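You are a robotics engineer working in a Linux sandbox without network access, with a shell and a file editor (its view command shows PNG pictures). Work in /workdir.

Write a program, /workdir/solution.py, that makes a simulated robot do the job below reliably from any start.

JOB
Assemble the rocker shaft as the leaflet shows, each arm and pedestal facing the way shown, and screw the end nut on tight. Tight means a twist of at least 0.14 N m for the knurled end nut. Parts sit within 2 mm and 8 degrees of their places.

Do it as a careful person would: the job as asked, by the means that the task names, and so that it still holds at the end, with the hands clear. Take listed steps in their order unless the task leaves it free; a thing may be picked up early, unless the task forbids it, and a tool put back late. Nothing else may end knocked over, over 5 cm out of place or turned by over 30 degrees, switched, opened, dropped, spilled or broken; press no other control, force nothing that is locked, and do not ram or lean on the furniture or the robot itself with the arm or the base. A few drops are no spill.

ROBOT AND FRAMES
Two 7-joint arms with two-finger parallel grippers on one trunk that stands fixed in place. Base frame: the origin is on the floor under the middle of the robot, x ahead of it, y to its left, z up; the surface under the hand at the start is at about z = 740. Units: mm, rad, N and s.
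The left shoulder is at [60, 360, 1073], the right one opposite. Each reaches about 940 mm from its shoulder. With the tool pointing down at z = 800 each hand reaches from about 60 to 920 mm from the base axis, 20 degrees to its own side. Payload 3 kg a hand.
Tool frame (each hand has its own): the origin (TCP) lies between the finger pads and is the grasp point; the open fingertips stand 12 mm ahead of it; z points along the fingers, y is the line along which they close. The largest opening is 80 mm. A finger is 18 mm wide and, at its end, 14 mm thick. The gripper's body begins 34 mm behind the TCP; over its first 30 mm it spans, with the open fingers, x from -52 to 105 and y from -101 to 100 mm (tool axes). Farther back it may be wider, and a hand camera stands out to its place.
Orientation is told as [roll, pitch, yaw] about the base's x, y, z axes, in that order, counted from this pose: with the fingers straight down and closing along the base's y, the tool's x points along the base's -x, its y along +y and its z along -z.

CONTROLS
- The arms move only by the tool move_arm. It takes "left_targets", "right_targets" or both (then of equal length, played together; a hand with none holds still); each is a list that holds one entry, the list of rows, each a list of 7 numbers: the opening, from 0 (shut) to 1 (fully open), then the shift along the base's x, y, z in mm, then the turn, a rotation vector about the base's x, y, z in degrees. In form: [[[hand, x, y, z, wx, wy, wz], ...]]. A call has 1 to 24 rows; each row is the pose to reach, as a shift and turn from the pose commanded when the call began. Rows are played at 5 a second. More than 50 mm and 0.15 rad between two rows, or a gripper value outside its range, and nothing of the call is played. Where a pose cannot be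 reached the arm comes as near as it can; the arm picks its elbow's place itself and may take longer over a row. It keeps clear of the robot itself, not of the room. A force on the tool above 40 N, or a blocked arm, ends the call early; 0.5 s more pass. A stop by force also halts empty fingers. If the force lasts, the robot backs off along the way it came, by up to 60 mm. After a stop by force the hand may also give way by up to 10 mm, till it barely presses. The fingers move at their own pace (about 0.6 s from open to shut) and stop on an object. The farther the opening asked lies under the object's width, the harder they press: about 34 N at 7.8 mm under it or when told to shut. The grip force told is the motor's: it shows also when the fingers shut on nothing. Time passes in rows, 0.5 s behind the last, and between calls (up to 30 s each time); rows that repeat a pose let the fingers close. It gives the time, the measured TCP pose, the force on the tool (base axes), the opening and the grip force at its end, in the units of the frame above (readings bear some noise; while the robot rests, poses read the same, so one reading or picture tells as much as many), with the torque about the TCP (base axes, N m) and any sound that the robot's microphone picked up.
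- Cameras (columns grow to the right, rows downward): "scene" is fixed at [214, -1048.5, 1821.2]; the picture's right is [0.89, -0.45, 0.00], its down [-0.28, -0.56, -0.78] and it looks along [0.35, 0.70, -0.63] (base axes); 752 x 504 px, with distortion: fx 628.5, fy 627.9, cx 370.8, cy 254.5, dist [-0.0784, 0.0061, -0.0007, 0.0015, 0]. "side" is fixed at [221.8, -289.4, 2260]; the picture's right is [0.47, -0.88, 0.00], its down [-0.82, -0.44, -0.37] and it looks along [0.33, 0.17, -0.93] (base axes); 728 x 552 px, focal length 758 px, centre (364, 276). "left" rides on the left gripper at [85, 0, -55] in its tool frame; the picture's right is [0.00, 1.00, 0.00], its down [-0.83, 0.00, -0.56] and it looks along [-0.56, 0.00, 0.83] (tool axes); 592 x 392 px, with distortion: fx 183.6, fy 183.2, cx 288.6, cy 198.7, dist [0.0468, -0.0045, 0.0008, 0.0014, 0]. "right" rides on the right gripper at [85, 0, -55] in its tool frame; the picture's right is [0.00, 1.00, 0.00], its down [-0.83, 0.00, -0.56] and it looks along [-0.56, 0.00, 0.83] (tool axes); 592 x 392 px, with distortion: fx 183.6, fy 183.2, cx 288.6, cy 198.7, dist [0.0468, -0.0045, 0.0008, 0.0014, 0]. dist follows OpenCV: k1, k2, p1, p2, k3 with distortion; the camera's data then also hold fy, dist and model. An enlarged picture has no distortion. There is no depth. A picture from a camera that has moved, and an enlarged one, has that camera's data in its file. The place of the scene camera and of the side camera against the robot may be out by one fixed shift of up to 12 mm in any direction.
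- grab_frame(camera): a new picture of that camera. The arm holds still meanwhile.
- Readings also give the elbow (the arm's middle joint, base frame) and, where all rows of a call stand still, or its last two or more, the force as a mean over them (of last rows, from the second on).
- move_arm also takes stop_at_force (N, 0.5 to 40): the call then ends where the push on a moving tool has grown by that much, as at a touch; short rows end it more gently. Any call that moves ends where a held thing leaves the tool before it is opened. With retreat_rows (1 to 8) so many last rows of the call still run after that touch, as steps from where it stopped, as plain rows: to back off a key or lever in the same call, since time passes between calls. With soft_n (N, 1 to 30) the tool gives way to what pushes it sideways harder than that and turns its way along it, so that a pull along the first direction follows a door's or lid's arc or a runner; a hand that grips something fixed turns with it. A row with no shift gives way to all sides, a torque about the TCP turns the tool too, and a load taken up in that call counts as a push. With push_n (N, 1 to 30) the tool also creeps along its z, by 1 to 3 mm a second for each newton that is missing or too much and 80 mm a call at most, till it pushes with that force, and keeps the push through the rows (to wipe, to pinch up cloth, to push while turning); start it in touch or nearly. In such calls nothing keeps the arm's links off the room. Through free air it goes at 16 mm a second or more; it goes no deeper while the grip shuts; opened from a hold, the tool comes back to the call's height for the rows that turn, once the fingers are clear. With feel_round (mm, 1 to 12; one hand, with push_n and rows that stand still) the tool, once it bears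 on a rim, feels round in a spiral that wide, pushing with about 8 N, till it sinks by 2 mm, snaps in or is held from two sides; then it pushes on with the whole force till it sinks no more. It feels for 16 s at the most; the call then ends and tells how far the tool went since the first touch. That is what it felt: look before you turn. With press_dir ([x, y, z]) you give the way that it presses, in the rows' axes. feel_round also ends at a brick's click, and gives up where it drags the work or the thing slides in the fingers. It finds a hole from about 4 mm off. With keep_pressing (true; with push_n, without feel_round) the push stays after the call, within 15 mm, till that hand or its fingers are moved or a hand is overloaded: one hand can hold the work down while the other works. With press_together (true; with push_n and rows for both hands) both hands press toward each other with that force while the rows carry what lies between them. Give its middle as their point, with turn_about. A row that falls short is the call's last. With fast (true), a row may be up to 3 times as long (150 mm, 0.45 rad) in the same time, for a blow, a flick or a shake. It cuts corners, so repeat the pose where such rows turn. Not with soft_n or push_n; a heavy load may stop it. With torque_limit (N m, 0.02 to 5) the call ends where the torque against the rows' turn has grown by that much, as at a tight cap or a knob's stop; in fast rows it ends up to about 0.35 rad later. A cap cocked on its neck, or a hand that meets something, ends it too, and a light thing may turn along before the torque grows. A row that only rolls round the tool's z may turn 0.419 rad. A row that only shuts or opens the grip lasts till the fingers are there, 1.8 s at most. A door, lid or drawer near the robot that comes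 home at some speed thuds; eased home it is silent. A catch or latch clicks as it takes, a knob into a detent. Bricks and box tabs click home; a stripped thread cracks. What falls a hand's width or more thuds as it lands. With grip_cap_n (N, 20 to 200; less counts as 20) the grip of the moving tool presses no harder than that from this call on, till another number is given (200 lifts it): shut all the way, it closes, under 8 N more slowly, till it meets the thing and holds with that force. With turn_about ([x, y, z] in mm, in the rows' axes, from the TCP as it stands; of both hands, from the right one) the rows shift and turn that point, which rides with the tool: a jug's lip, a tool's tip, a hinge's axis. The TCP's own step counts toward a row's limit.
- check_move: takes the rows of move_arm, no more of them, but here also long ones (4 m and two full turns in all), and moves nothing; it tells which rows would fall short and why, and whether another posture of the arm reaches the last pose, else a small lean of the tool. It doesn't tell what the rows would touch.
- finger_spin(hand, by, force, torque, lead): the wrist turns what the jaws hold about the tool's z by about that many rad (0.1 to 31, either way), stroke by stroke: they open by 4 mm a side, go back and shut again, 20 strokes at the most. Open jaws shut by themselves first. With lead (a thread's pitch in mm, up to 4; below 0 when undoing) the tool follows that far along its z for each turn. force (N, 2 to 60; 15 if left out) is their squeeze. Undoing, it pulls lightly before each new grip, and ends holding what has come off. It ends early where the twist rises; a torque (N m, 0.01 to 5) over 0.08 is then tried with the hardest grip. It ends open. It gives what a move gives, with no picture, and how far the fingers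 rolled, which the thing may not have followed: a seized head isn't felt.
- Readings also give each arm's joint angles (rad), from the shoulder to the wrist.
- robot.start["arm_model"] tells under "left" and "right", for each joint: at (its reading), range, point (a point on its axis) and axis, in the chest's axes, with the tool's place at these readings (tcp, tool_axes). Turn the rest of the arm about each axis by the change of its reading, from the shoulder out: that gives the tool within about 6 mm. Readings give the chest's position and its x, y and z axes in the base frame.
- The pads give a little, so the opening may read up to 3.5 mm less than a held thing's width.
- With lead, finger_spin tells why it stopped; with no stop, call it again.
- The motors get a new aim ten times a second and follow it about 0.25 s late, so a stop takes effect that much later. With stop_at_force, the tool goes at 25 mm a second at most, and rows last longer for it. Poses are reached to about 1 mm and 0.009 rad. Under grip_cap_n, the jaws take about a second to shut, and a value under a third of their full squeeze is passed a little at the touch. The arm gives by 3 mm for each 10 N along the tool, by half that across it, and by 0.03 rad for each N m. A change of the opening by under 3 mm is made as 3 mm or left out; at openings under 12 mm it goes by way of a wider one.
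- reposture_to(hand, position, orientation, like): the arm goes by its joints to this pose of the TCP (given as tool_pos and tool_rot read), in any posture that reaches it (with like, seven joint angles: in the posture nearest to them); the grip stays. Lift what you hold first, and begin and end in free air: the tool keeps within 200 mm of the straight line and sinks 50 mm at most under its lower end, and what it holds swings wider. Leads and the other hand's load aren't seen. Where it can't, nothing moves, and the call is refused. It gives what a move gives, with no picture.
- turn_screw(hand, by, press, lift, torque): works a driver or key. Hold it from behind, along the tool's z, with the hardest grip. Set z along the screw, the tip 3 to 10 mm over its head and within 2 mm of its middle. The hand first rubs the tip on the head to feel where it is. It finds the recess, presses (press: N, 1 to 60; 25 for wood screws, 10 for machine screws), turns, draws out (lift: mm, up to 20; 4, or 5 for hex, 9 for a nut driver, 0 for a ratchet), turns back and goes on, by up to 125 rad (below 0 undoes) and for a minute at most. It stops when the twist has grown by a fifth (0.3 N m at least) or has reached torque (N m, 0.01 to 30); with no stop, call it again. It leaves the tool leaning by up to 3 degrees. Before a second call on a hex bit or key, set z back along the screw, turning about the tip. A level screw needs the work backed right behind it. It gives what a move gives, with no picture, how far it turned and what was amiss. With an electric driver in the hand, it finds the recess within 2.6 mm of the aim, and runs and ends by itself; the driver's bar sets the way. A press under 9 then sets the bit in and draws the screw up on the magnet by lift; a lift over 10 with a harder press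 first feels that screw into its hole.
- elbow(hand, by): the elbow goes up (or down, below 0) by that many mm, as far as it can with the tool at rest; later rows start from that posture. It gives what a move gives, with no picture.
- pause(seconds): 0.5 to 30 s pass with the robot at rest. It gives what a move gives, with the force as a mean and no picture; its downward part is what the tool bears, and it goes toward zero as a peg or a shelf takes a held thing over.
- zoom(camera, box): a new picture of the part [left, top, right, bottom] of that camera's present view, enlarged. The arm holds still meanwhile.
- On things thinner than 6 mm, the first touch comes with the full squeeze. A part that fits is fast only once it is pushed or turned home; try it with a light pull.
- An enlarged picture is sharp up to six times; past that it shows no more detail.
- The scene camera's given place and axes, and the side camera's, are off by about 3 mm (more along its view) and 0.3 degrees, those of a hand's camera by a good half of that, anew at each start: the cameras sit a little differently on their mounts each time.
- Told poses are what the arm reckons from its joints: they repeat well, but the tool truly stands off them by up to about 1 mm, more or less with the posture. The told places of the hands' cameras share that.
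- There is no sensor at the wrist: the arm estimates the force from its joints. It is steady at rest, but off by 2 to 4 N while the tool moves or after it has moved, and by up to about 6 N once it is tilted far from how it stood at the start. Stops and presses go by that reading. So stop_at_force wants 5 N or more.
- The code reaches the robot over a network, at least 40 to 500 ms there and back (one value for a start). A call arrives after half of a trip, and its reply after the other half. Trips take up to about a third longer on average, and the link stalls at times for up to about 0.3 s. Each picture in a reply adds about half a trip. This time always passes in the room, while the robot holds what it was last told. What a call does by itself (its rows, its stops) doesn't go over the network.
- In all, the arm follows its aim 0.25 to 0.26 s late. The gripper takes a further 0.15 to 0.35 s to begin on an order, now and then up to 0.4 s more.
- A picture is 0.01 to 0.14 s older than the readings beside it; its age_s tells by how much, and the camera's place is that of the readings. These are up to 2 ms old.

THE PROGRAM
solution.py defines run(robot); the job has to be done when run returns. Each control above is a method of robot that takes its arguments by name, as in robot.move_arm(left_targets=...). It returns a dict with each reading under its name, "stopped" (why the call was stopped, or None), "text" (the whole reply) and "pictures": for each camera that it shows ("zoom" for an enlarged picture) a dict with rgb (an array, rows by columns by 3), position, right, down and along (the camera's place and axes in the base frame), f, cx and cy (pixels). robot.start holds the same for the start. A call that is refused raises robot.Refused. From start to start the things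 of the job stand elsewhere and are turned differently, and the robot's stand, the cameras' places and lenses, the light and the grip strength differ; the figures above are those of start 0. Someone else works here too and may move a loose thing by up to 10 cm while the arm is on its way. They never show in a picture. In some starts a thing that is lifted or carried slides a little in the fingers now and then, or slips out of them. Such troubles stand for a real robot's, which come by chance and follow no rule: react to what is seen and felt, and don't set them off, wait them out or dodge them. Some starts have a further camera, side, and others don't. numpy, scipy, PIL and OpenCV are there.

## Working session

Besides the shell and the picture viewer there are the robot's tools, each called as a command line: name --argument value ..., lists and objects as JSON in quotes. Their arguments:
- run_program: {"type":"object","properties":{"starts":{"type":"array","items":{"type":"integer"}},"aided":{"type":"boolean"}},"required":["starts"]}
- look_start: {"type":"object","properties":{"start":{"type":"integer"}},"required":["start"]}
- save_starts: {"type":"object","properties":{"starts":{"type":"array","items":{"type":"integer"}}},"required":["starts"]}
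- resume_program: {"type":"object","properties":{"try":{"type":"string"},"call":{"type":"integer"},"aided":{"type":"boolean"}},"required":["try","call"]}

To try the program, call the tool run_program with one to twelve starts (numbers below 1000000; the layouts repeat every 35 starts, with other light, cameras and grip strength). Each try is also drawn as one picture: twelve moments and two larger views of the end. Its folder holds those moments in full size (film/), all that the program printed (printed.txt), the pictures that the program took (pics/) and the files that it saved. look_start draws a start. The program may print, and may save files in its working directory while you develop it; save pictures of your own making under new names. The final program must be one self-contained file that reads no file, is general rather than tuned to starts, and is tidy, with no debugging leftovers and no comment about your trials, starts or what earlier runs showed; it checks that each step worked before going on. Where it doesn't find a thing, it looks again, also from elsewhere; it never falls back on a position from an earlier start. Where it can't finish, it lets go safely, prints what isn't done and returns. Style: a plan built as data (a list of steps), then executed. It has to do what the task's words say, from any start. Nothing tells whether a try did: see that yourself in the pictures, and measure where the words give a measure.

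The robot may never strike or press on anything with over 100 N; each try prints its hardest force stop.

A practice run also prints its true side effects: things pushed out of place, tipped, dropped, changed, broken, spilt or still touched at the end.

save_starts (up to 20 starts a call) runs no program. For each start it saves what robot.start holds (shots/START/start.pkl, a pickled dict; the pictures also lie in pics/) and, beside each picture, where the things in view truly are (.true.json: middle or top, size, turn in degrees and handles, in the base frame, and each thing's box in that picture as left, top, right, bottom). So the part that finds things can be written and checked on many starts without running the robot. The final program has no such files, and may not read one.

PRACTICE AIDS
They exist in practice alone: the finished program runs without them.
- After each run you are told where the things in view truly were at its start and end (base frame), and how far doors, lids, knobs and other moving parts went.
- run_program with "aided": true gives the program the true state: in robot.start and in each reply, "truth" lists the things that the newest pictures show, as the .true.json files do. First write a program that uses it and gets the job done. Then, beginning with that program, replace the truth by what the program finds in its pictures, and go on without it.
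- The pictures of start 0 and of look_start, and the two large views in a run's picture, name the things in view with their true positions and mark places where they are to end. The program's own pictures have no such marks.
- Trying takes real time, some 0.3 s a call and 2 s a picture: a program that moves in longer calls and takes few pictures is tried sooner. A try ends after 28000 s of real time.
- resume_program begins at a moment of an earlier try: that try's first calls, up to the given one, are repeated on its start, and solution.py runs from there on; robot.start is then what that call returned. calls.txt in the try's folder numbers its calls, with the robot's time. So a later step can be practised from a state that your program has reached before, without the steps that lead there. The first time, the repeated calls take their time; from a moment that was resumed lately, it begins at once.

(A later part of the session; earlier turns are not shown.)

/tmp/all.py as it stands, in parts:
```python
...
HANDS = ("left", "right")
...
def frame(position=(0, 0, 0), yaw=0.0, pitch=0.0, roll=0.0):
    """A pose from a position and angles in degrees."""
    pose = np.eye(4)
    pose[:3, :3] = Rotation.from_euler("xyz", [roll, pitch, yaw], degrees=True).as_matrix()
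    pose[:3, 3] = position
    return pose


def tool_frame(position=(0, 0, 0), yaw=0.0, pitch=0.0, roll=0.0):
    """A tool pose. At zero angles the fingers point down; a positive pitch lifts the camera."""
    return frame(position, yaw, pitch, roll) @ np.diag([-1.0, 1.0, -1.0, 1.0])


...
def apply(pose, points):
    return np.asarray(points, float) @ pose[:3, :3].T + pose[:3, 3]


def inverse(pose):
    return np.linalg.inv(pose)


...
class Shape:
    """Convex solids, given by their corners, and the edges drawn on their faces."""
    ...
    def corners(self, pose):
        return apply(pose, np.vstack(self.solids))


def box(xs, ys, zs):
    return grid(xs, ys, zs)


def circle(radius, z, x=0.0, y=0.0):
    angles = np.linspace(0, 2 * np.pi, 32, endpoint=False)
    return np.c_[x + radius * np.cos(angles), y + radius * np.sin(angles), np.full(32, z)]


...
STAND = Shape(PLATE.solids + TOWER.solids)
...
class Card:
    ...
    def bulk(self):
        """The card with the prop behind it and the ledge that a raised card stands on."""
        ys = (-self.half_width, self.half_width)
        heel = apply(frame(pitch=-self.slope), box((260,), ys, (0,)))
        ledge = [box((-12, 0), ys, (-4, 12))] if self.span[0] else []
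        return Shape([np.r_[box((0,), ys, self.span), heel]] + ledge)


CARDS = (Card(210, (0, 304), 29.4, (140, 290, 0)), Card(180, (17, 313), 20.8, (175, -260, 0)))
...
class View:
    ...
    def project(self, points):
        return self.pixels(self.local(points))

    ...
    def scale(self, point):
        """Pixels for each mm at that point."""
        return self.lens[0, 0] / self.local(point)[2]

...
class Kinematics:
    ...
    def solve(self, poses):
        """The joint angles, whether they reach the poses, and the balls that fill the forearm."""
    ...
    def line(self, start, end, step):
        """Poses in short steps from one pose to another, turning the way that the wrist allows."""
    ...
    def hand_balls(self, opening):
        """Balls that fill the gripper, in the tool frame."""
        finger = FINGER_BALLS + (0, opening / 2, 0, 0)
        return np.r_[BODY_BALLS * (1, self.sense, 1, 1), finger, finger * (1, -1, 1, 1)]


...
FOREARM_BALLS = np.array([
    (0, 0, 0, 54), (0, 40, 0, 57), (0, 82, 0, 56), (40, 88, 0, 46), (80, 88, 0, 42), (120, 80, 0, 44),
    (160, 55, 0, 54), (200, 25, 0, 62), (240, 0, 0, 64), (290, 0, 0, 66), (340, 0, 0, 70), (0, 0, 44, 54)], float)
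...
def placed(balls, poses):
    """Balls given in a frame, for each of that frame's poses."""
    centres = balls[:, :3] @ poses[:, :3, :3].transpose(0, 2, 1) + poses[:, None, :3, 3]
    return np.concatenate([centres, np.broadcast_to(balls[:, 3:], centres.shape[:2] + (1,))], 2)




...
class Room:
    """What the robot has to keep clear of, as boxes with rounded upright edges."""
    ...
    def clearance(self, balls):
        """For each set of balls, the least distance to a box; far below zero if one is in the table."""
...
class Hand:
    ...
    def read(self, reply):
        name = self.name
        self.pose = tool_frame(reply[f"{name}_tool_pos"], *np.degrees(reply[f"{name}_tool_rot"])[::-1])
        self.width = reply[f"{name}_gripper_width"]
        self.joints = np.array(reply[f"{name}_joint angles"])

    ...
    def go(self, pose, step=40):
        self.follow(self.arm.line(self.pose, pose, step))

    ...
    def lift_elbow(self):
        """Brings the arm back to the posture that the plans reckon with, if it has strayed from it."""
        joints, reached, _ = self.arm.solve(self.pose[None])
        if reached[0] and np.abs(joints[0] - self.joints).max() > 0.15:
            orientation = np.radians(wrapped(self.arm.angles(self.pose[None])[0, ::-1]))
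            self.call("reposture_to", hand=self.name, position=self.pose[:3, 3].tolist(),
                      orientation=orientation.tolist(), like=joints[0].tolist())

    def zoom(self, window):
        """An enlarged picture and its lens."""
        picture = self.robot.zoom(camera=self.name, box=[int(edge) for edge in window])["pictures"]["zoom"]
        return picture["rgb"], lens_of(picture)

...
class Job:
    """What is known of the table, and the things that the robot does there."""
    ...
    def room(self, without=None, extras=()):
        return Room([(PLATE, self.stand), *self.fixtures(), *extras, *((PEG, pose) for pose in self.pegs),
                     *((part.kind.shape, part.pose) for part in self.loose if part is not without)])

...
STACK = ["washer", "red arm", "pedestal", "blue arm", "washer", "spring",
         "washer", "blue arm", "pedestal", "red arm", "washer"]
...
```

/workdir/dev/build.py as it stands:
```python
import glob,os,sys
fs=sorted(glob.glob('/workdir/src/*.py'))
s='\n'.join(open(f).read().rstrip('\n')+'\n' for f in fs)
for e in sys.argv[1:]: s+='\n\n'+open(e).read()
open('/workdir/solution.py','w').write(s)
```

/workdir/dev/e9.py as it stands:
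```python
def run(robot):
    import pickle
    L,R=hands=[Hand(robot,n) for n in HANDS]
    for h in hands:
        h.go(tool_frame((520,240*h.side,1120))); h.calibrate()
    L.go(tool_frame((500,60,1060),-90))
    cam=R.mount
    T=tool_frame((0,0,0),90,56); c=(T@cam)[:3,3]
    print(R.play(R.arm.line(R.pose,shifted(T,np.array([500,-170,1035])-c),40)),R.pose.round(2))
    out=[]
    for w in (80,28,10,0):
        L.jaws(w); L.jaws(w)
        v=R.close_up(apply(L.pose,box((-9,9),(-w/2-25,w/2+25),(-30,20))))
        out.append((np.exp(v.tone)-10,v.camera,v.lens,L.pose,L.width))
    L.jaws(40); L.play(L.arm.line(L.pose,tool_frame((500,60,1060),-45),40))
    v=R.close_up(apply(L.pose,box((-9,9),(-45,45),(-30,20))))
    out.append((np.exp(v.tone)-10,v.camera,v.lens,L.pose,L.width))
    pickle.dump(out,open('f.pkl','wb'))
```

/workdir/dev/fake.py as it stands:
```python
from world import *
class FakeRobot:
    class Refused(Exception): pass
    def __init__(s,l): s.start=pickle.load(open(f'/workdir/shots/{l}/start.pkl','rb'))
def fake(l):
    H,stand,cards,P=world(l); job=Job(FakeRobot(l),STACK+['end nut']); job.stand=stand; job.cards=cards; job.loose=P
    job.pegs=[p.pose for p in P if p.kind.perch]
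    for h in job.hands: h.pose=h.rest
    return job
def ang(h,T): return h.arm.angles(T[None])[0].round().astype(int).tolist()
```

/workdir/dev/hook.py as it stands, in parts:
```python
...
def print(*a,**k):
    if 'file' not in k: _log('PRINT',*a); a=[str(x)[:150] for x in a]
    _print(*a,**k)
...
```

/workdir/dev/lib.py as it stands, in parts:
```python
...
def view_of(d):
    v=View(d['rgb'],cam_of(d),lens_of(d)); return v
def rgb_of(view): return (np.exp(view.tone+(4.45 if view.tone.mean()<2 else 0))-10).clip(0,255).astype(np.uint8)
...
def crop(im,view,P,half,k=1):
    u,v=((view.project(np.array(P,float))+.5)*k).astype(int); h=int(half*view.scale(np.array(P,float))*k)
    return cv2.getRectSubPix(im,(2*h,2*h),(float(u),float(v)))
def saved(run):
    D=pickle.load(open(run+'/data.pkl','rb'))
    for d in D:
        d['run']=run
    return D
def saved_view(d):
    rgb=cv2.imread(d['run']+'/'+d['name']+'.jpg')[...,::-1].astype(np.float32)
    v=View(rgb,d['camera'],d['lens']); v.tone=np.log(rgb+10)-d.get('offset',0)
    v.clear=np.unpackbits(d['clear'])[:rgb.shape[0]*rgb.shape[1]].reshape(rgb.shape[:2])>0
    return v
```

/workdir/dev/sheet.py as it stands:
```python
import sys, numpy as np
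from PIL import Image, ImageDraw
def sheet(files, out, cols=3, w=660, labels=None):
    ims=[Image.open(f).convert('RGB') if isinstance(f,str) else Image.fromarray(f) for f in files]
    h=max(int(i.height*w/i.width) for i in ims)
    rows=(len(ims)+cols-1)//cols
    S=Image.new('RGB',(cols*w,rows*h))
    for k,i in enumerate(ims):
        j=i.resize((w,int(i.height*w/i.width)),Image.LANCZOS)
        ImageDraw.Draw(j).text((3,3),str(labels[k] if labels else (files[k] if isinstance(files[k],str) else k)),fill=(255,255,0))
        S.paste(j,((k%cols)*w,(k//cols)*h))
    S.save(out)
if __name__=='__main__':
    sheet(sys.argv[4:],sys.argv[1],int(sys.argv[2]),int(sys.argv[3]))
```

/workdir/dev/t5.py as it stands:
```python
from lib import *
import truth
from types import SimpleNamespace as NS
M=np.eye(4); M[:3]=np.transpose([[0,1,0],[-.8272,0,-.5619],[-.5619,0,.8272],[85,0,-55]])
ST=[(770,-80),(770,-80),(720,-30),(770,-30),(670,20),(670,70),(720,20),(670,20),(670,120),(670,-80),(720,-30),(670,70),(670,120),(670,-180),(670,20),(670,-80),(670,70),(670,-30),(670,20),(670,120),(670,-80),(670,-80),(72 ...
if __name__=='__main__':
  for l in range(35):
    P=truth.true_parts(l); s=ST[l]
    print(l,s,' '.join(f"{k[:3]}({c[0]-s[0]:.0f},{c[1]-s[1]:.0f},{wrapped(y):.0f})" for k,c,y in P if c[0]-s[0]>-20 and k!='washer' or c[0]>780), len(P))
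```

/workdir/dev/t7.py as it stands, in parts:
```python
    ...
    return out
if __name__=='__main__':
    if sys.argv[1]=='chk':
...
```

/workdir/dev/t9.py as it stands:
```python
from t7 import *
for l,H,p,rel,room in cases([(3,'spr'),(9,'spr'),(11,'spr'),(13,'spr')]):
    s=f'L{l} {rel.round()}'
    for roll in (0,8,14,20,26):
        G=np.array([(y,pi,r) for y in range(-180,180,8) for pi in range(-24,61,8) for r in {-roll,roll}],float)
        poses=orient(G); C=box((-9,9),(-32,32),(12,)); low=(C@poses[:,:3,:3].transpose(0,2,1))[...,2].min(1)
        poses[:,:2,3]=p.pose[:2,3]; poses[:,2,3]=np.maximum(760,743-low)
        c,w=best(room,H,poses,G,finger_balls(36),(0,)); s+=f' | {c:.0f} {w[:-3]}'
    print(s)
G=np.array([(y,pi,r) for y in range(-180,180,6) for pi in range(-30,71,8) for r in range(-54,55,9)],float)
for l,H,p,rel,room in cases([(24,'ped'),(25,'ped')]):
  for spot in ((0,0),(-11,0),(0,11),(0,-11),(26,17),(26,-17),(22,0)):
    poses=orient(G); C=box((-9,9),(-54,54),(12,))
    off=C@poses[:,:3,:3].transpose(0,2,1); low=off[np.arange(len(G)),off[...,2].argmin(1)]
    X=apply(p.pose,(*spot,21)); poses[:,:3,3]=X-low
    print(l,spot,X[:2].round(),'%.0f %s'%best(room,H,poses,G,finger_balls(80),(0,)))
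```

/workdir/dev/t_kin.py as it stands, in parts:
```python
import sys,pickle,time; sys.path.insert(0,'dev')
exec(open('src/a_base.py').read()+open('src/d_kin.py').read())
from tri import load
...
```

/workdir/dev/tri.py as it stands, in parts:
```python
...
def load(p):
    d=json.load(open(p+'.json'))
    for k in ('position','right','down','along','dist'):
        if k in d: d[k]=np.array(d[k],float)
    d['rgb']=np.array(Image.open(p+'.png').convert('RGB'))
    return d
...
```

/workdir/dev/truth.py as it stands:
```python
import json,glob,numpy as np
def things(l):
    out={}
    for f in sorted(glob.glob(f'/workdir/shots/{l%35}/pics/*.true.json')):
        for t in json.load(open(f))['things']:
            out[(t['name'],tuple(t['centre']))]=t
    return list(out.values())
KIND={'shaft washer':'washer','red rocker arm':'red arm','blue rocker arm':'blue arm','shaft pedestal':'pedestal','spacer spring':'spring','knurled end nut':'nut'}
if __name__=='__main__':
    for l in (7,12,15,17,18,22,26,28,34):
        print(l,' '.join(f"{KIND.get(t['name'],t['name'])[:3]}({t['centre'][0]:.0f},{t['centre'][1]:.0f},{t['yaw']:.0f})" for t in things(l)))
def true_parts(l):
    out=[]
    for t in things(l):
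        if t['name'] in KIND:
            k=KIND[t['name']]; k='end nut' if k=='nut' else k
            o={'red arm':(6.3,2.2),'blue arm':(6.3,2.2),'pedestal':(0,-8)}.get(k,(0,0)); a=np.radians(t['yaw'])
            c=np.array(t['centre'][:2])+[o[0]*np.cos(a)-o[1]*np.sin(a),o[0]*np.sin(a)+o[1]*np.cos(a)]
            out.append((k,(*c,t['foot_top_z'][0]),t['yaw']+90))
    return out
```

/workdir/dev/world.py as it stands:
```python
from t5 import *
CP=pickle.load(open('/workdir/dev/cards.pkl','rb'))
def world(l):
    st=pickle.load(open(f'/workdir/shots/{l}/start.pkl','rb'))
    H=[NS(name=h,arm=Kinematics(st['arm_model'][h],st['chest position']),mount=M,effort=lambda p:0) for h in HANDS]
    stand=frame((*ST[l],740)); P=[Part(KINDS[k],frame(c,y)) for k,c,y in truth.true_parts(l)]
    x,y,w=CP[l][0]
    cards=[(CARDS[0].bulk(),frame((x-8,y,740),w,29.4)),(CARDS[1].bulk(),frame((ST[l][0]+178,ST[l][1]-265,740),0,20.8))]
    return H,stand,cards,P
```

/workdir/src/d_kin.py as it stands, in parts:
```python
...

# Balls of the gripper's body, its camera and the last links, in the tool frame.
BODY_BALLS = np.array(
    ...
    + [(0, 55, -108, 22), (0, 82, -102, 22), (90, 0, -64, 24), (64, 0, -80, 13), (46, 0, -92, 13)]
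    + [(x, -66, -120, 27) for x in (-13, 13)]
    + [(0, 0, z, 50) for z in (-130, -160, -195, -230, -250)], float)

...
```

View /workdir/runs/017_start110/film.png

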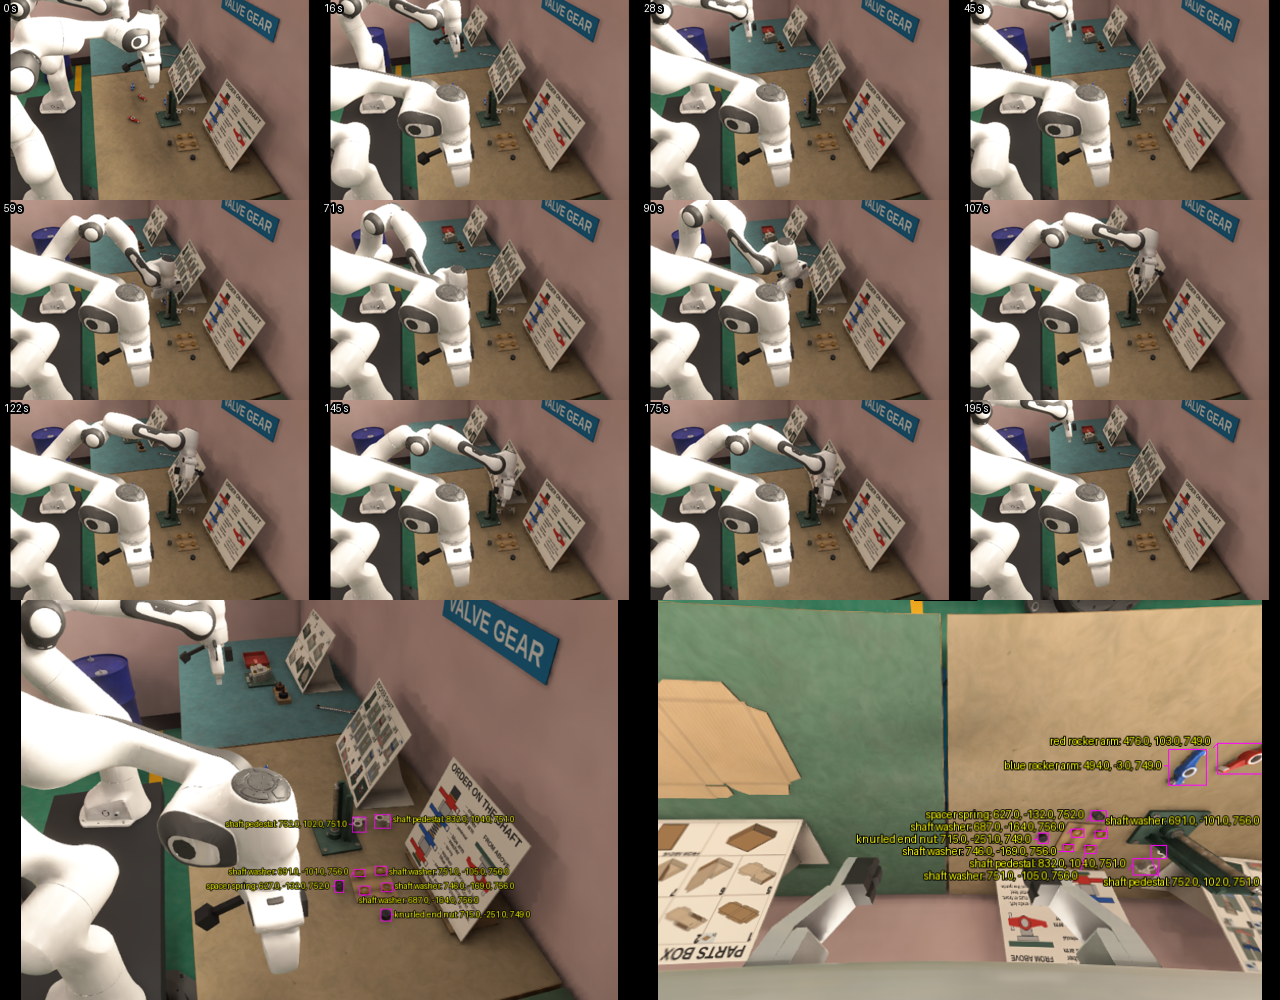

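```bash
cd /workdir/dev; cat > t23.py <<'E'
from fake import *
def probe(l,hn,pose,stand,opening=80,cards=None):
    job=fake(l); h=job.hands[HANDS.index(hn)]; room=Room([(STAND,stand)]+(cards or []))
    T=np.array([pose]); j,ok,fa=h.arm.solve(T); B=np.r_[placed(h.arm.hand_balls(opening),T)[0],fa[0]]; loc=np.r_[h.arm.hand_balls(opening),FOREARM_BALLS]
    c=room.clearance(B[:,None]); i=np.argsort(c)[:3]
    print(l,hn,ok,j.round(2),[(round(c[k],1),'F' if k>=len(B)-12 else 'H',loc[k].round().tolist(),B[k,:3].round().tolist()) for k in i])
if __name__=='__main__':
    for z in (900,880,868,850): probe(5,'left',tool_frame((740.1,51.2,z),171,-12,24),frame((670.2,69.5,740)))
    C=[(CARDS[0].bulk(),frame((866.4,232.6,740),-3,29.4)),(CARDS[1].bulk(),frame((896.5,-294.1,740),0,20.8))]
    probe(2,'right',tool_frame((904.2,-105.2,828.5),-162,33,15),frame((719,-30.4,740)),cards=C)
    probe(2,'right',tool_frame((877.3,-94.7,836.5),18,-31,-12),frame((719,-30.4,740)),cards=C)
    probe(2,'right',tool_frame((875.2,-94.1,830.6),9,-31,-3),frame((719,-30.4,740)),cards=C)
    for z in (929,954,967,975,995): probe(10,'right',tool_frame((722.8,-29.9,z),0,18,0),frame((721,-30,740)),28)
E
OMP_NUM_THREADS=1 python3 t23.py; python3 -c "
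import pickle,numpy as np
s=pickle.load(open('/workdir/shots/0/start.pkl','rb'))
for h in ('left','right'): print(np.round(s['arm_model'][h]['range'],2).tolist())"; grep -n "calls\|BODY" e7.py e8.py e9.py t7.py t8.py t9.py | head
```

```text
5 left [ True] [[ 0.32  0.92  0.    1.11  0.47  1.28 -3.11]] [(np.float64(20.0), 'H', [-10.0, 90.0, -44.0, 12.0], [736.0, -13.0, 977.0]), (np.float64(20.0), 'H', [-10.0, 75.0, -44.0, 12.0], [737.0, 0.0, 971.0]), (np.float64(20.0), 'H', [-10.0, 60.0, -44.0, 12.0], [738.0, 14.0, 965.0])]
5 left [ True] [[ 0.32  0.95  0.    1.11  0.47  1.25 -3.12]] [(np.float64(20.0), 'H', [-10.0, 90.0, -44.0, 12.0], [736.0, -13.0, 957.0]), (np.float64(20.0), 'H', [-10.0, 75.0, -44.0, 12.0], [737.0, 0.0, 951.0]), (np.float64(20.0), 'H', [-10.0, 60.0, -44.0, 12.0], [738.0, 14.0, 945.0])]
5 left [ True] [[ 0.32  0.96  0.    1.11  0.48  1.24 -3.13]] [(np.float64(20.0), 'H', [-10.0, 90.0, -44.0, 12.0], [736.0, -13.0, 945.0]), (np.float64(20.0), 'H', [-10.0, 75.0, -44.0, 12.0], [737.0, 0.0, 939.0]), (np.float64(20.0), 'H', [-10.0, 60.0, -44.0, 12.0], [738.0, 14.0, 933.0])]
5 left [ True] [[ 0.33  0.99  0.    1.11  0.48  1.21 -3.14]] [(np.float64(18.7), 'H', [-10.0, 45.0, -44.0, 12.0], [739.0, 28.0, 909.0]), (np.float64(19.2), 'H', [0.0, 40.0, -58.0, 25.0], [752.0, 37.0, 918.0]), (np.float64(19.5), 'H', [-10.0, 30.0, -44.0, 12.0], [740.0, 42.0, 903.0])]
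2 right [ True] [[ 0.31  1.29  0.    0.8  -0.53  0.54 -2.68]] [(np.float64(-0.9), 'F', [0.0, 82.0, 0.0, 56.0], [686.0, -85.0, 926.0]), (np.float64(6.1), 'H', [7.0, 52.0, 10.0, 2.0], [924.0, -154.0, 835.0]), (np.float64(6.8), 'H', [7.0, 42.0, 10.0, 2.0], [922.0, -145.0, 833.0])]
2 right [ True] [[ 0.32  1.14  0.    1.04 -0.49  0.47  0.45]] [(np.float64(12.3), 'H', [0.0, 0.0, -130.0, 50.0], [807.0, -89.0, 945.0]), (np.float64(13.5), 'F', [0.0, 82.0, 0.0, 56.0], [664.0, -82.0, 945.0]), (np.float64(18.9), 'H', [0.0, 0.0, -160.0, 50.0], [790.0, -88.0, 971.0])]
2 right [ True] [[ 0.32  1.14  0.    1.07 -0.33  0.43  0.44]] [(np.float64(10.0), 'F', [0.0, 82.0, 0.0, 56.0], [667.0, -79.0, 947.0]), (np.float64(14.7), 'H', [90.0, 0.0, -64.0, 24.0], [766.0, -108.0, 839.0]), (np.float64(14.8), 'H', [0.0, 0.0, -130.0, 50.0], [808.0, -98.0, 942.0])]
10 right [False] [[0.42 1.14 0.   0.6  0.13 1.7  0.42]] [(np.float64(5.9), 'H', [0.0, -16.0, 3.0, 2.0], [722.0, -46.0, 926.0]), (np.float64(6.0), 'H', [0.0, -16.0, 10.0, 2.0], [720.0, -46.0, 919.0]), (np.float64(6.1), 'H', [0.0, 16.0, 3.0, 2.0], [722.0, -14.0, 926.0])]
10 right [False] [[0.42 1.17 0.   0.47 0.13 1.79 0.43]] [(np.float64(9.2), 'H', [0.0, -16.0, 10.0, 2.0], [720.0, -46.0, 944.0]), (np.float64(9.4), 'H', [0.0, 16.0, 10.0, 2.0], [720.0, -14.0, 944.0]), (np.float64(9.8), 'H', [-7.0, -16.0, 10.0, 2.0], [726.0, -46.0, 942.0])]
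10 right [False] [[0.42 1.15 0.   0.47 0.13 1.81 0.44]] [(np.float64(15.8), 'H', [-7.0, -16.0, 10.0, 2.0], [726.0, -46.0, 955.0]), (np.float64(15.9), 'H', [-7.0, 16.0, 10.0, 2.0], [726.0, -14.0, 955.0]), (np.float64(17.0), 'H', [0.0, -16.0, 10.0, 2.0], [720.0, -46.0, 957.0])]
10 right [False] [[0.42 1.14 0.   0.47 0.13 1.82 0.44]] [(np.float64(20.0), 'H', [-10.0, -90.0, -44.0, 12.0], [746.0, -120.0, 1014.0]), (np.float64(20.0), 'H', [-10.0, -75.0, -44.0, 12.0], [746.0, -105.0, 1014.0]), (np.float64(20.0), 'H', [-10.0, -60.0, -44.0, 12.0], [746.0, -90.0, 1014.0])]
10 right [False] [[0.42 1.12 0.   0.47 0.13 1.84 0.44]] [(np.float64(20.0), 'H', [-10.0, -90.0, -44.0, 12.0], [746.0, -120.0, 1034.0]), (np.float64(20.0), 'H', [-10.0, -75.0, -44.0, 12.0], [746.0, -105.0, 1034.0]), (np.float64(20.0), 'H', [-10.0, -60.0, -44.0, 12.0], [746.0, -90.0, 1034.0])]
[[-2.86, 2.86], [-1.73, 1.73], [-2.86, 2.86], [0.1, 3.04], [-2.86, 2.86], [-0.58, 3.12], [-3.65, 2.08]]
[[-2.86, 2.86], [-1.73, 1.73], [-2.86, 2.86], [0.1, 3.04], [-2.86, 2.86], [-0.58, 3.12], [-3.65, 2.08]]
t7.py:19:    return np.concatenate([np.concatenate([c,r],2),placed(BODY*(1,arm.sense,1,1),poses)],1)
```

```bash
cd /workdir/dev; OMP_NUM_THREADS=1 python3 - <<'E'
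from t23 import *
T=tool_frame((740.1,51.2,868.2),171,-12,24); st=frame((670.2,69.5,740))
P=np.array([(38,y,z) for y in(-40,-20,0,20,53) for z in (173,140)]+[(0,0,202),(8,0,186)])
print(np.c_[P,apply(inverse(T)@st,P).round()])
E
cd ..; grep -E "stop:|RECOVER|SLIDE|TAKE" runs/017_start110/log.txt | cut -c1-200 | tail -12; python3 - <<'E'
from PIL import Image
a=Image.open('/workdir/runs/017_start110/film/09_145s.png'); print(a.size)
W,H=a.size
b=a.crop((int(W*.4),int(H*.1),int(W*.8),int(H*.7))).resize((900,int(900*H*.6/(W*.4))),Image.LANCZOS); b.save('/tmp/a.png')
E
```

```text
[[ 38. -40. 173. -37.  40. -24.]
 [ 38. -40. 140. -30.  26.   6.]
 [ 38. -20. 173. -40.  21. -31.]
 [ 38. -20. 140. -33.   8.  -2.]
 [ 38.   0. 173. -43.   3. -39.]
 [ 38.   0. 140. -36. -10.  -9.]
 [ 38.  20. 173. -46. -15. -46.]
 [ 38.  20. 140. -39. -28. -17.]
 [ 38.  53. 173. -51. -46. -59.]
 [ 38.  53. 140. -44. -59. -29.]
 [  0.   0. 202. -86.  17. -55.]
 [  8.   0. 186. -75.  10. -43.]]
  56 c60 TAKE blue arm left (702.0,208.2,756.0|-77,0,0) open 42.0 cost 6.8 to (500.0,0.0,756.0|13,0,0)
 100 c76 RECOVER ['(741.5,52.1,867.5|171,-13,23)', '(399.8,-519.9,1100.3|-0,-0,-0)']
 116 c79    stop: move_arm stopped in row 6 (left hand): the force on the tool passed its limit at 65 N (the readings ('l', [740.1, 51.2, 868.2], [-0.3, 1.0, 4.7])
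 116 c79 RECOVER ['(740.1,51.2,868.2|171,-12,24)', '(399.8,-519.9,1100.3|-0,-0,-0)']
 130 c82    stop: move_arm stopped in row 6 (left hand): the force on the tool passed its limit at 65 N (the readings ('l', [740.6, 51.6, 868.2], [-2.4, -0.1, 7.4])
 130 c82 RECOVER ['(740.6,51.6,868.2|171,-12,24)', '(399.8,-519.9,1100.3|-0,-0,-0)']
 146 c85    stop: move_arm stopped in row 6 (left hand): the force on the tool passed its limit at 70 N (the readings ('l', [741.5, 52.1, 867.9], [-0.4, 1.1, 5.5])
 146 c85 RECOVER ['(741.5,52.1,867.9|171,-13,24)', '(399.8,-519.9,1100.3|-0,-0,-0)']
 160 c88    stop: move_arm stopped in row 6 (left hand): the force on the tool passed its limit at 79 N (the readings ('l', [740.6, 51.1, 868.4], [0.2, 1.5, 8.0])
 160 c88 RECOVER ['(740.6,51.1,868.4|171,-12,24)', '(399.8,-519.9,1100.3|-0,-0,-0)']
 175 c91    stop: move_arm stopped in row 6 (left hand): the force on the tool passed its limit at 69 N (the readings ('l', [740.4, 50.8, 868.4], [1.9, -0.5, 7.0])
 175 c91 RECOVER ['(740.4,50.8,868.4|171,-12,24)', '(399.8,-519.9,1100.3|-0,-0,-0)']
(640, 400)
```

View /tmp/a.png

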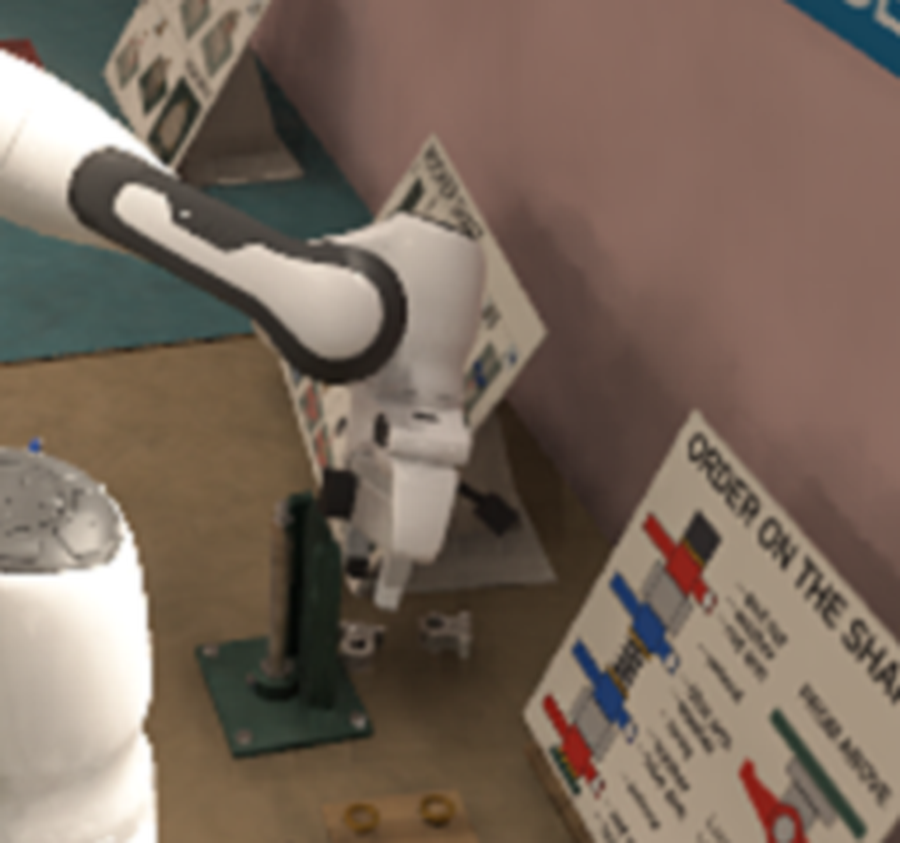

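```bash
cd /workdir; cat > dev/e11.py <<'E'
def run(robot):
    job=Job(robot,STACK); out=[]
    L,R=job.hands; L.go(L.rest)
    for h,P,angs in ((R,(480,-380,1080),((25,0,0),(115,-25,0),(-65,25,0),(-155,0,0))),):
        for a in angs:
            h.go(tool_frame(P,*a)); h.lift_elbow()
            p=robot.start['pictures']['scene']; c=np.eye(4); c[:3]=np.transpose([p[k] for k in('right','down','along','position')])
            q=apply(inverse(c),apply(h.pose,(0,0,-110))); u=q[:2]/q[2]*p['f']+(p['cx'],p['cy'])
            z=robot.zoom(camera='scene',box=[int(u[0]-120),int(u[1]-95),int(u[0]+120),int(u[1]+95)])['pictures']['zoom']
            out.append((h.name,h.pose,h.joints,{k:z[k] for k in z}))
    _pk.dump(out,open('data.pkl','wb'))
E
python3 dev/build.py dev/hook.py dev/e11.py
```

```text
(no output)
```

run_program --starts '[0]' --aided true

```text
start 0: the program ran to its end; ended at 41 s after 14 calls; force stops 0; side effects: none; picture: runs/018_start0/film.png
truly, at the start (base frame, mm): shaft washer middle [834.0, -264.0, 756.0], turned -80.0 degrees; red rocker arm middle [630.0, 185.0, 749.0], turned 54.0 degrees; shaft pedestal middle [648.0, 74.0, 751.0], turned -56.0 degrees; blue rocker arm middle [583.0, 309.0, 749.0], turned 149.0 degrees; shaft washer middle [814.0, -203.0, 756.0], turned -69.0 degrees; spacer spring middle [710.0, 53.0, 752.0], turned 49.0 degrees; shaft washer middle [777.0, -282.0, 756.0], turned -72.0 degrees; blue rocker arm middle [821.0, 79.0, 749.0], turned 70.0 degrees; shaft pedestal middle [613.0, -93.0, 751.0], turned -67.0 degrees; red rocker arm middle [536.0, 35.0, 749.0], turned -141.0 degrees; shaft washer middle [757.0, -222.0, 756.0], turned -78.0 degrees; knurled end nut middle [914.0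, -177.0, 749.0], turned 140.0 degrees
truly, at the end (base frame, mm): shaft washer middle [834.0, -264.0, 756.0], turned -80.0 degrees; red rocker arm middle [630.0, 185.0, 749.0], turned 54.0 degrees; shaft pedestal middle [648.0, 74.0, 751.0], turned -56.0 degrees; blue rocker arm middle [583.0, 309.0, 749.0], turned 149.0 degrees; shaft washer middle [814.0, -203.0, 756.0], turned -69.0 degrees; spacer spring middle [710.0, 53.0, 752.0], turned 49.0 degrees; shaft washer middle [777.0, -282.0, 756.0], turned -72.0 degrees; blue rocker arm middle [821.0, 79.0, 749.0], turned 70.0 degrees; shaft pedestal middle [613.0, -93.0, 751.0], turned -67.0 degrees; red rocker arm middle [536.0, 35.0, 749.0], turned -141.0 degrees; shaft washer middle [757.0, -222.0, 756.0], turned -78.0 degrees; knurled end nut middle [914.0, -177.0, 749.0], turned 140.0 degrees
```

```bash
cd /workdir/dev; cat > t24.py <<'E'
from fake import *
job=fake(0); ims=[]
for hn,T,J,z in pickle.load(open(sorted(glob.glob('../runs/018*'))[-1]+'/data.pkl','rb')):
    h=job.hands[HANDS.index(hn)]; v=view_of(z); im=z['rgb'].copy()
    B=np.r_[placed(h.arm.hand_balls(80),T[None])[0],h.arm.solve(T[None])[2][0]]
    m=np.zeros(im.shape[:2],np.uint8)
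    for b in B: cv2.circle(m,tuple(np.int32(v.project(b[:3]))),int(b[3]*v.scale(b[:3])),1,-1)
    cv2.drawContours(im,cv2.findContours(m,cv2.RETR_LIST,cv2.CHAIN_APPROX_NONE)[0],-1,(0,255,0),1)
    bx=box((-52,-28),(-16,16),(-44,-80)); q=np.int32(v.project(apply(T,bx)))
    for i,j in itertools.combinations(range(8),2):
        if np.count_nonzero(bx[i]-bx[j])==1: cv2.line(im,tuple(q[i]),tuple(q[j]),(255,0,0),1)
    ims.append(im)
sheet(ims,'/tmp/a.png',2,640)
E
OMP_NUM_THREADS=1 python3 t24.py
```

```text
(no output)
```

View /tmp/a.png

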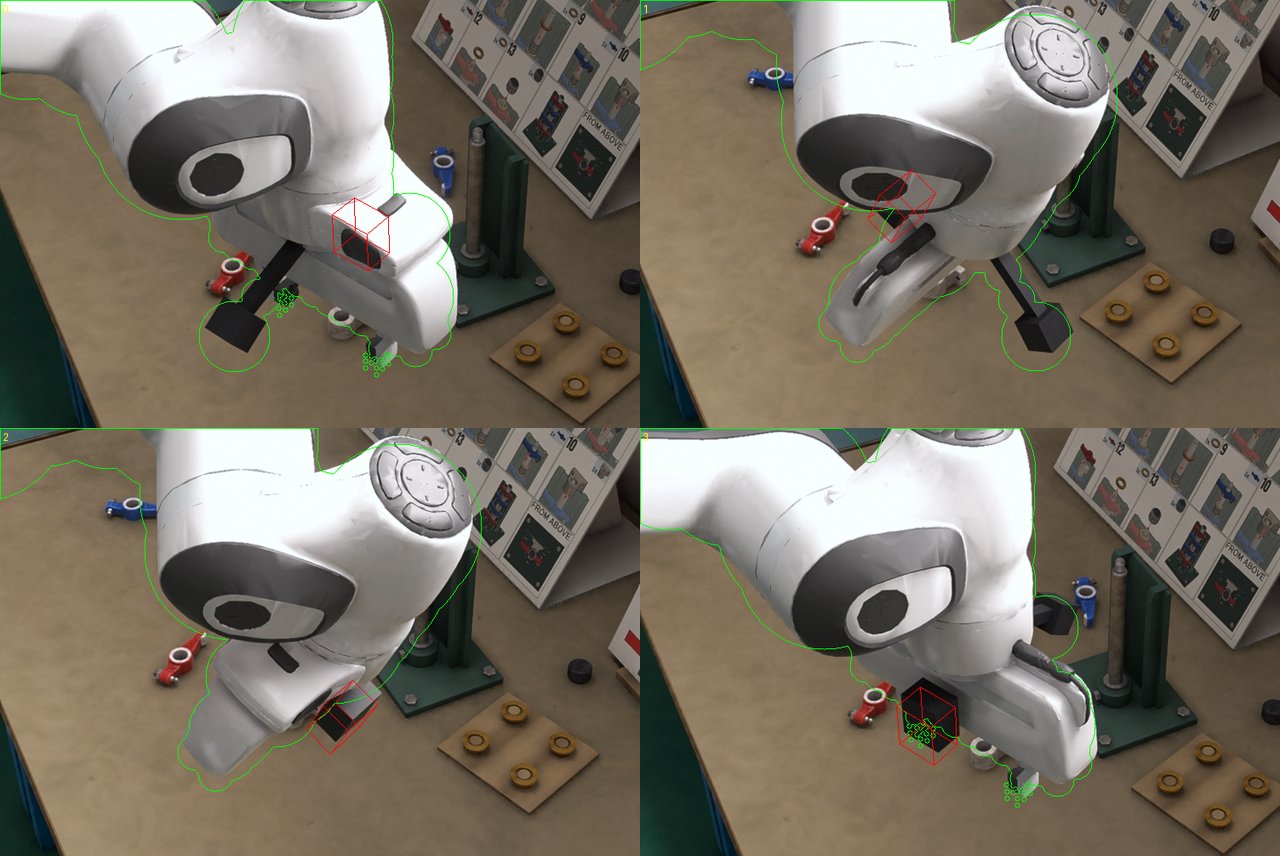

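```bash
cd /workdir; cat > dev/ed.py <<'E'
def sub(p,*pairs):
    p='/workdir/'+p; s=open(p).read()
    for a,b in pairs:
        assert s.count(a)==1,(p,a,s.count(a))
        s=s.replace(a,b)
    open(p,'w').write(s)
E
python3 - <<'E'
import sys; sys.path.insert(0,'dev')
from ed import sub
sub('src/d_kin.py',('''    + [(x, -66, -120, 27) for x in (-13, 13)]
''','''    + [(x, y, z, 27) for x in (-14, 14) for y, z in ((-68, -122), (-50, -138))]
    + [(-45, y, z, 9) for y in (-10, 0, 10) for z in (-49, -63, -77)]
'''),("# Balls of the gripper's body, its camera and the last links,","# Balls of the gripper's body, its camera, the box on its back and the last links,"))
E
cat dev/cards.py | head -30; grep -h "cards" runs/01[367]*/log.txt | awk '{print $4,$6,$7}' | sort -u | head -40; python3 -c "
import pickle; print({k:[round(x) for x in v[0]] for k,v in pickle.load(open('/workdir/dev/cards.pkl','rb')).items()})"
```

```text
from t5 import *
out={};ims=[]
for l in range(35):
    st=pickle.load(open(f'shots/{l}/start.pkl','rb')); V=[]
    for n in ('scene','side'):
        if n in st['pictures']:
            d=st['pictures'][n]; K=lens_of(d); rgb=d['rgb']
            if 'dist' in d: rgb=cv2.undistort(rgb,K,np.array(d['dist']))
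            V.append(View(rgb,cam_of(d),K))
    res=[]
    for c in CARDS:
        face=Shape([box((0,1),(-c.half_width,c.half_width),c.span)])
        best=(-9,None)
        P=np.array([(0,y,z) for y in np.linspace(-c.half_width+4,c.half_width-4,30) for z in (c.span[0]+4,c.span[1]-4)]+[(0,y,z) for y in (-c.half_width+4,c.half_width-4) for z in np.linspace(c.span[0]+4,c.span[1]-4,20)])
        mid=np.array([0,0,sum(c.span)/2]); Q=P+np.where(np.abs(P-mid)>[1,c.half_width-5,(c.span[1]-c.span[0])/2-5],np.sign(P-mid)*9,0)
        for yaw in (range(-12,13,3) if c is CARDS[0] else (0,)):
            R=frame((0,0,740),yaw,c.slope)
            G=np.array([(ST[l][0]+c.place[0]+dx,ST[l][1]+c.place[1]+dy,0) for dx in range(-70,50,4) for dy in range(-100,110,4)])
            s=0
            for v in V:
                a=sample(v.tone.min(2),v.project(apply(R,P)[None]+G[:,None])); b=sample(v.tone.min(2),v.project(apply(R,Q)[None]+G[:,None]))
                s=s+np.clip(a-b,-.3,.4).mean(1)
            if s.max()>best[0]: best=(s.max(),(*G[s.argmax()][:2],yaw))
        res.append(best[1])
    out[l]=res; print(l,[(int(x-ST[l][0]),int(y-ST[l][1]),w) for x,y,w in res],end='; ')
pickle.dump(out,open('dev/cards.pkl','wb'))
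(669.7,-81.9,740.0|0,-0,0) ['(816.4,232.5,740.0|2,29,-0)', '(848.3,-344.7,740.0|0,21,0)']
(669.9,120.3,740.0|-0,-0,-0) ['(823.3,425.0,740.0|2,29,-0)', '(846.7,-145.9,740.0|0,21,0)']
(670.2,69.5,740.0|-0,-0,0) ['(796.0,392.7,740.0|-6,29,-0)', '(848.5,-196.1,740.0|0,21,0)']
(670.2,69.5,740.0|-0,-0,0) ['(798.2,392.1,740.0|-6,29,-0)', '(847.7,-196.4,740.0|0,21,0)']
(670.3,-80.0,740.0|0,-0,-0) ['(809.3,197.1,740.0|-3,29,0)', '(849.6,-343.6,740.0|0,21,0)']
(670.3,70.4,740.0|-0,-0,0) ['(802.8,332.1,740.0|-3,29,0)', '(849.8,-195.3,740.0|0,21,0)']
(670.5,-80.7,740.0|-0,-0,-0) ['(809.4,193.5,740.0|-3,29,0)', '(847.9,-343.3,740.0|0,21,0)']
(670.5,19.7,740.0|-0,-0,-0) ['(792.7,328.6,740.0|3,29,-0)', '(846.5,-244.6,740.0|0,21,0)']
(670.5,19.9,740.0|-0,-0,-0) ['(785.4,331.6,740.0|2,29,-0)', '(849.9,-245.2,740.0|0,21,0)']
(670.7,-81.1,740.0|-0,-0,0) ['(762.5,271.2,740.0|3,29,-0)', '(849.5,-345.9,740.0|0,21,0)']
(670.8,19.7,740.0|-0,0,0) ['(758.6,246.8,740.0|9,29,0)', '(850.4,-246.0,740.0|0,21,0)']
(671.2,19.9,740.0|-1,-0,-0) ['(819.8,366.6,740.0|-4,29,0)', '(851.6,-245.3,740.0|2,21,0)']
(671.3,120.0,740.0|0,-0,-0) ['(790.4,409.3,740.0|-3,29,0)', '(850.0,-145.5,740.0|0,21,0)']
(671.5,-79.6,740.0|-0,-0,0) ['(756.8,281.4,740.0|0,29,0)', '(850.6,-345.2,740.0|0,21,0)']
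(672.0,-80.3,740.0|-0,-0,0) ['(816.8,232.6,740.0|2,29,-0)', '(850.1,-345.3,740.0|0,21,0)']
(719.0,-30.4,740.0|-0,-0,-0) ['(866.4,232.6,740.0|-3,29,0)', '(896.5,-294.1,740.0|0,21,0)']
(719.7,18.9,740.0|0,-0,-0) ['(867.6,333.3,740.0|-6,29,-0)', '(898.5,-243.7,740.0|0,21,0)']
(720.2,-30.8,740.0|0,0,-0) ['(878.9,225.9,740.0|0,29,0)', '(898.6,-293.7,740.0|0,21,0)']
(720.3,69.8,740.0|0,-0,-0) ['(874.4,353.7,740.0|3,29,-0)', '(898.2,-196.4,740.0|0,21,0)']
(720.6,70.1,740.0|-0,-0,-0) ['(876.1,359.7,740.0|2,29,-0)', '(894.2,-195.2,740.0|0,21,0)']
(721.1,-29.6,740.0|0,0,-0) ['(841.5,241.3,740.0|-2,29,0)', '(896.8,-296.3,740.0|2,21,0)']
(723.6,19.5,740.0|0,0,-0) ['(876.9,298.4,740.0|0,29,0)', '(899.7,-247.8,740.0|0,21,0)']
(770.4,-29.7,740.0|-0,0,0) ['(913.8,221.0,740.0|2,29,-0)', '(946.5,-292.7,740.0|0,21,0)']
(770.4,-30.1,740.0|-0,-0,-0) ['(920.6,222.7,740.0|3,29,-0)', '(951.2,-296.0,740.0|0,21,0)']
(770.4,-79.3,740.0|0,-0,-0) ['(921.1,222.0,740.0|-2,29,0)', '(946.0,-343.2,740.0|0,21,0)']
(770.5,-79.0,740.0|-1,0,0) ['(1027.3,164.2,740.0|0,29,0)', '(946.2,-341.3,740.0|2,21,0)']
(770.5,-80.3,740.0|0,-0,-0) ['(926.1,213.3,740.0|2,29,-0)', '(950.7,-342.7,740.0|0,21,0)']
{0: [936, 146, 3], 1: [928, 222, 0], 2: [898, 200, 0], 3: [912, 224, 3], 4: [816, 342, -3], 5: [800, 388, -6], 6: [882, 322, -3], 7: [804, 326, 3], 8: [812, 406, -3], 9: [780, 270, 0], 10: [838, 236, 0], 11: [808, 328, 0], 12: [824, 430, 0], 13: [804, 110, 0], 14: [828, 294, -3], 15: [824, 238, 3], 16: [812, 444, -6], 17: [800, 224, -6], 18: [764, 266, 9], 19: [800, 434, -6], 20: [828, 270, -3], 21: [808, 258, 0], 22: [878, 352, 3], 23: [846, 426, 6], 24: [834, 328, 0], 25: [866, 264, 0], 26: [792, 246, -3], 27: [882, 240, 0], 28: [808, 202, -6], 29: [788, 490, 0], 30: [878, 280, 0], 31: [808, 416, -6], 32: [808, 470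, 0], 33: [788, 352, -3], 34: [870, 298, 0]}
```

```bash
cd /workdir/dev; OMP_NUM_THREADS=1 python3 - <<'E'
from lib import *
import truth
ims=[]
for s in (105,107,114):
    D=saved(f'../runs/017_start{s}')
    for d in D[:2]:
        v=saved_view(d); v.clear[:]=True
        face=[(Shape([box((0,.1),(-c.half_width,c.half_width),c.span)]),p) for c,p in zip(CARDS,d['cards'])]
        im=rgb_of(v)
        for sh,p in face:
            q=v.project(sh.corners(p)); cv2.polylines(im,[cv2.convexHull(np.int32(q))],True,(0,255,0),2)
        ims.append(im[:620])
sheet(ims,'/tmp/a.png',2,740)
for l in range(35): print([(l,t['centre'],t['yaw']) for t in truth.things(l) if t['name']=='leaflet'][:1],end='')
E
```

```text
[][][][][(4, [914.0, 341.0, 873.0], -94.0)][][][][(8, [887.0, 406.0, 873.0], -92.0)][(9, [859.0, 281.0, 873.0], -87.0)][][][][][][][][][(18, [854.0, 266.0, 873.0], -81.0)][][][][][][][][(26, [884.0, 247.0, 873.0], -91.0)][][][][][][][][]
```

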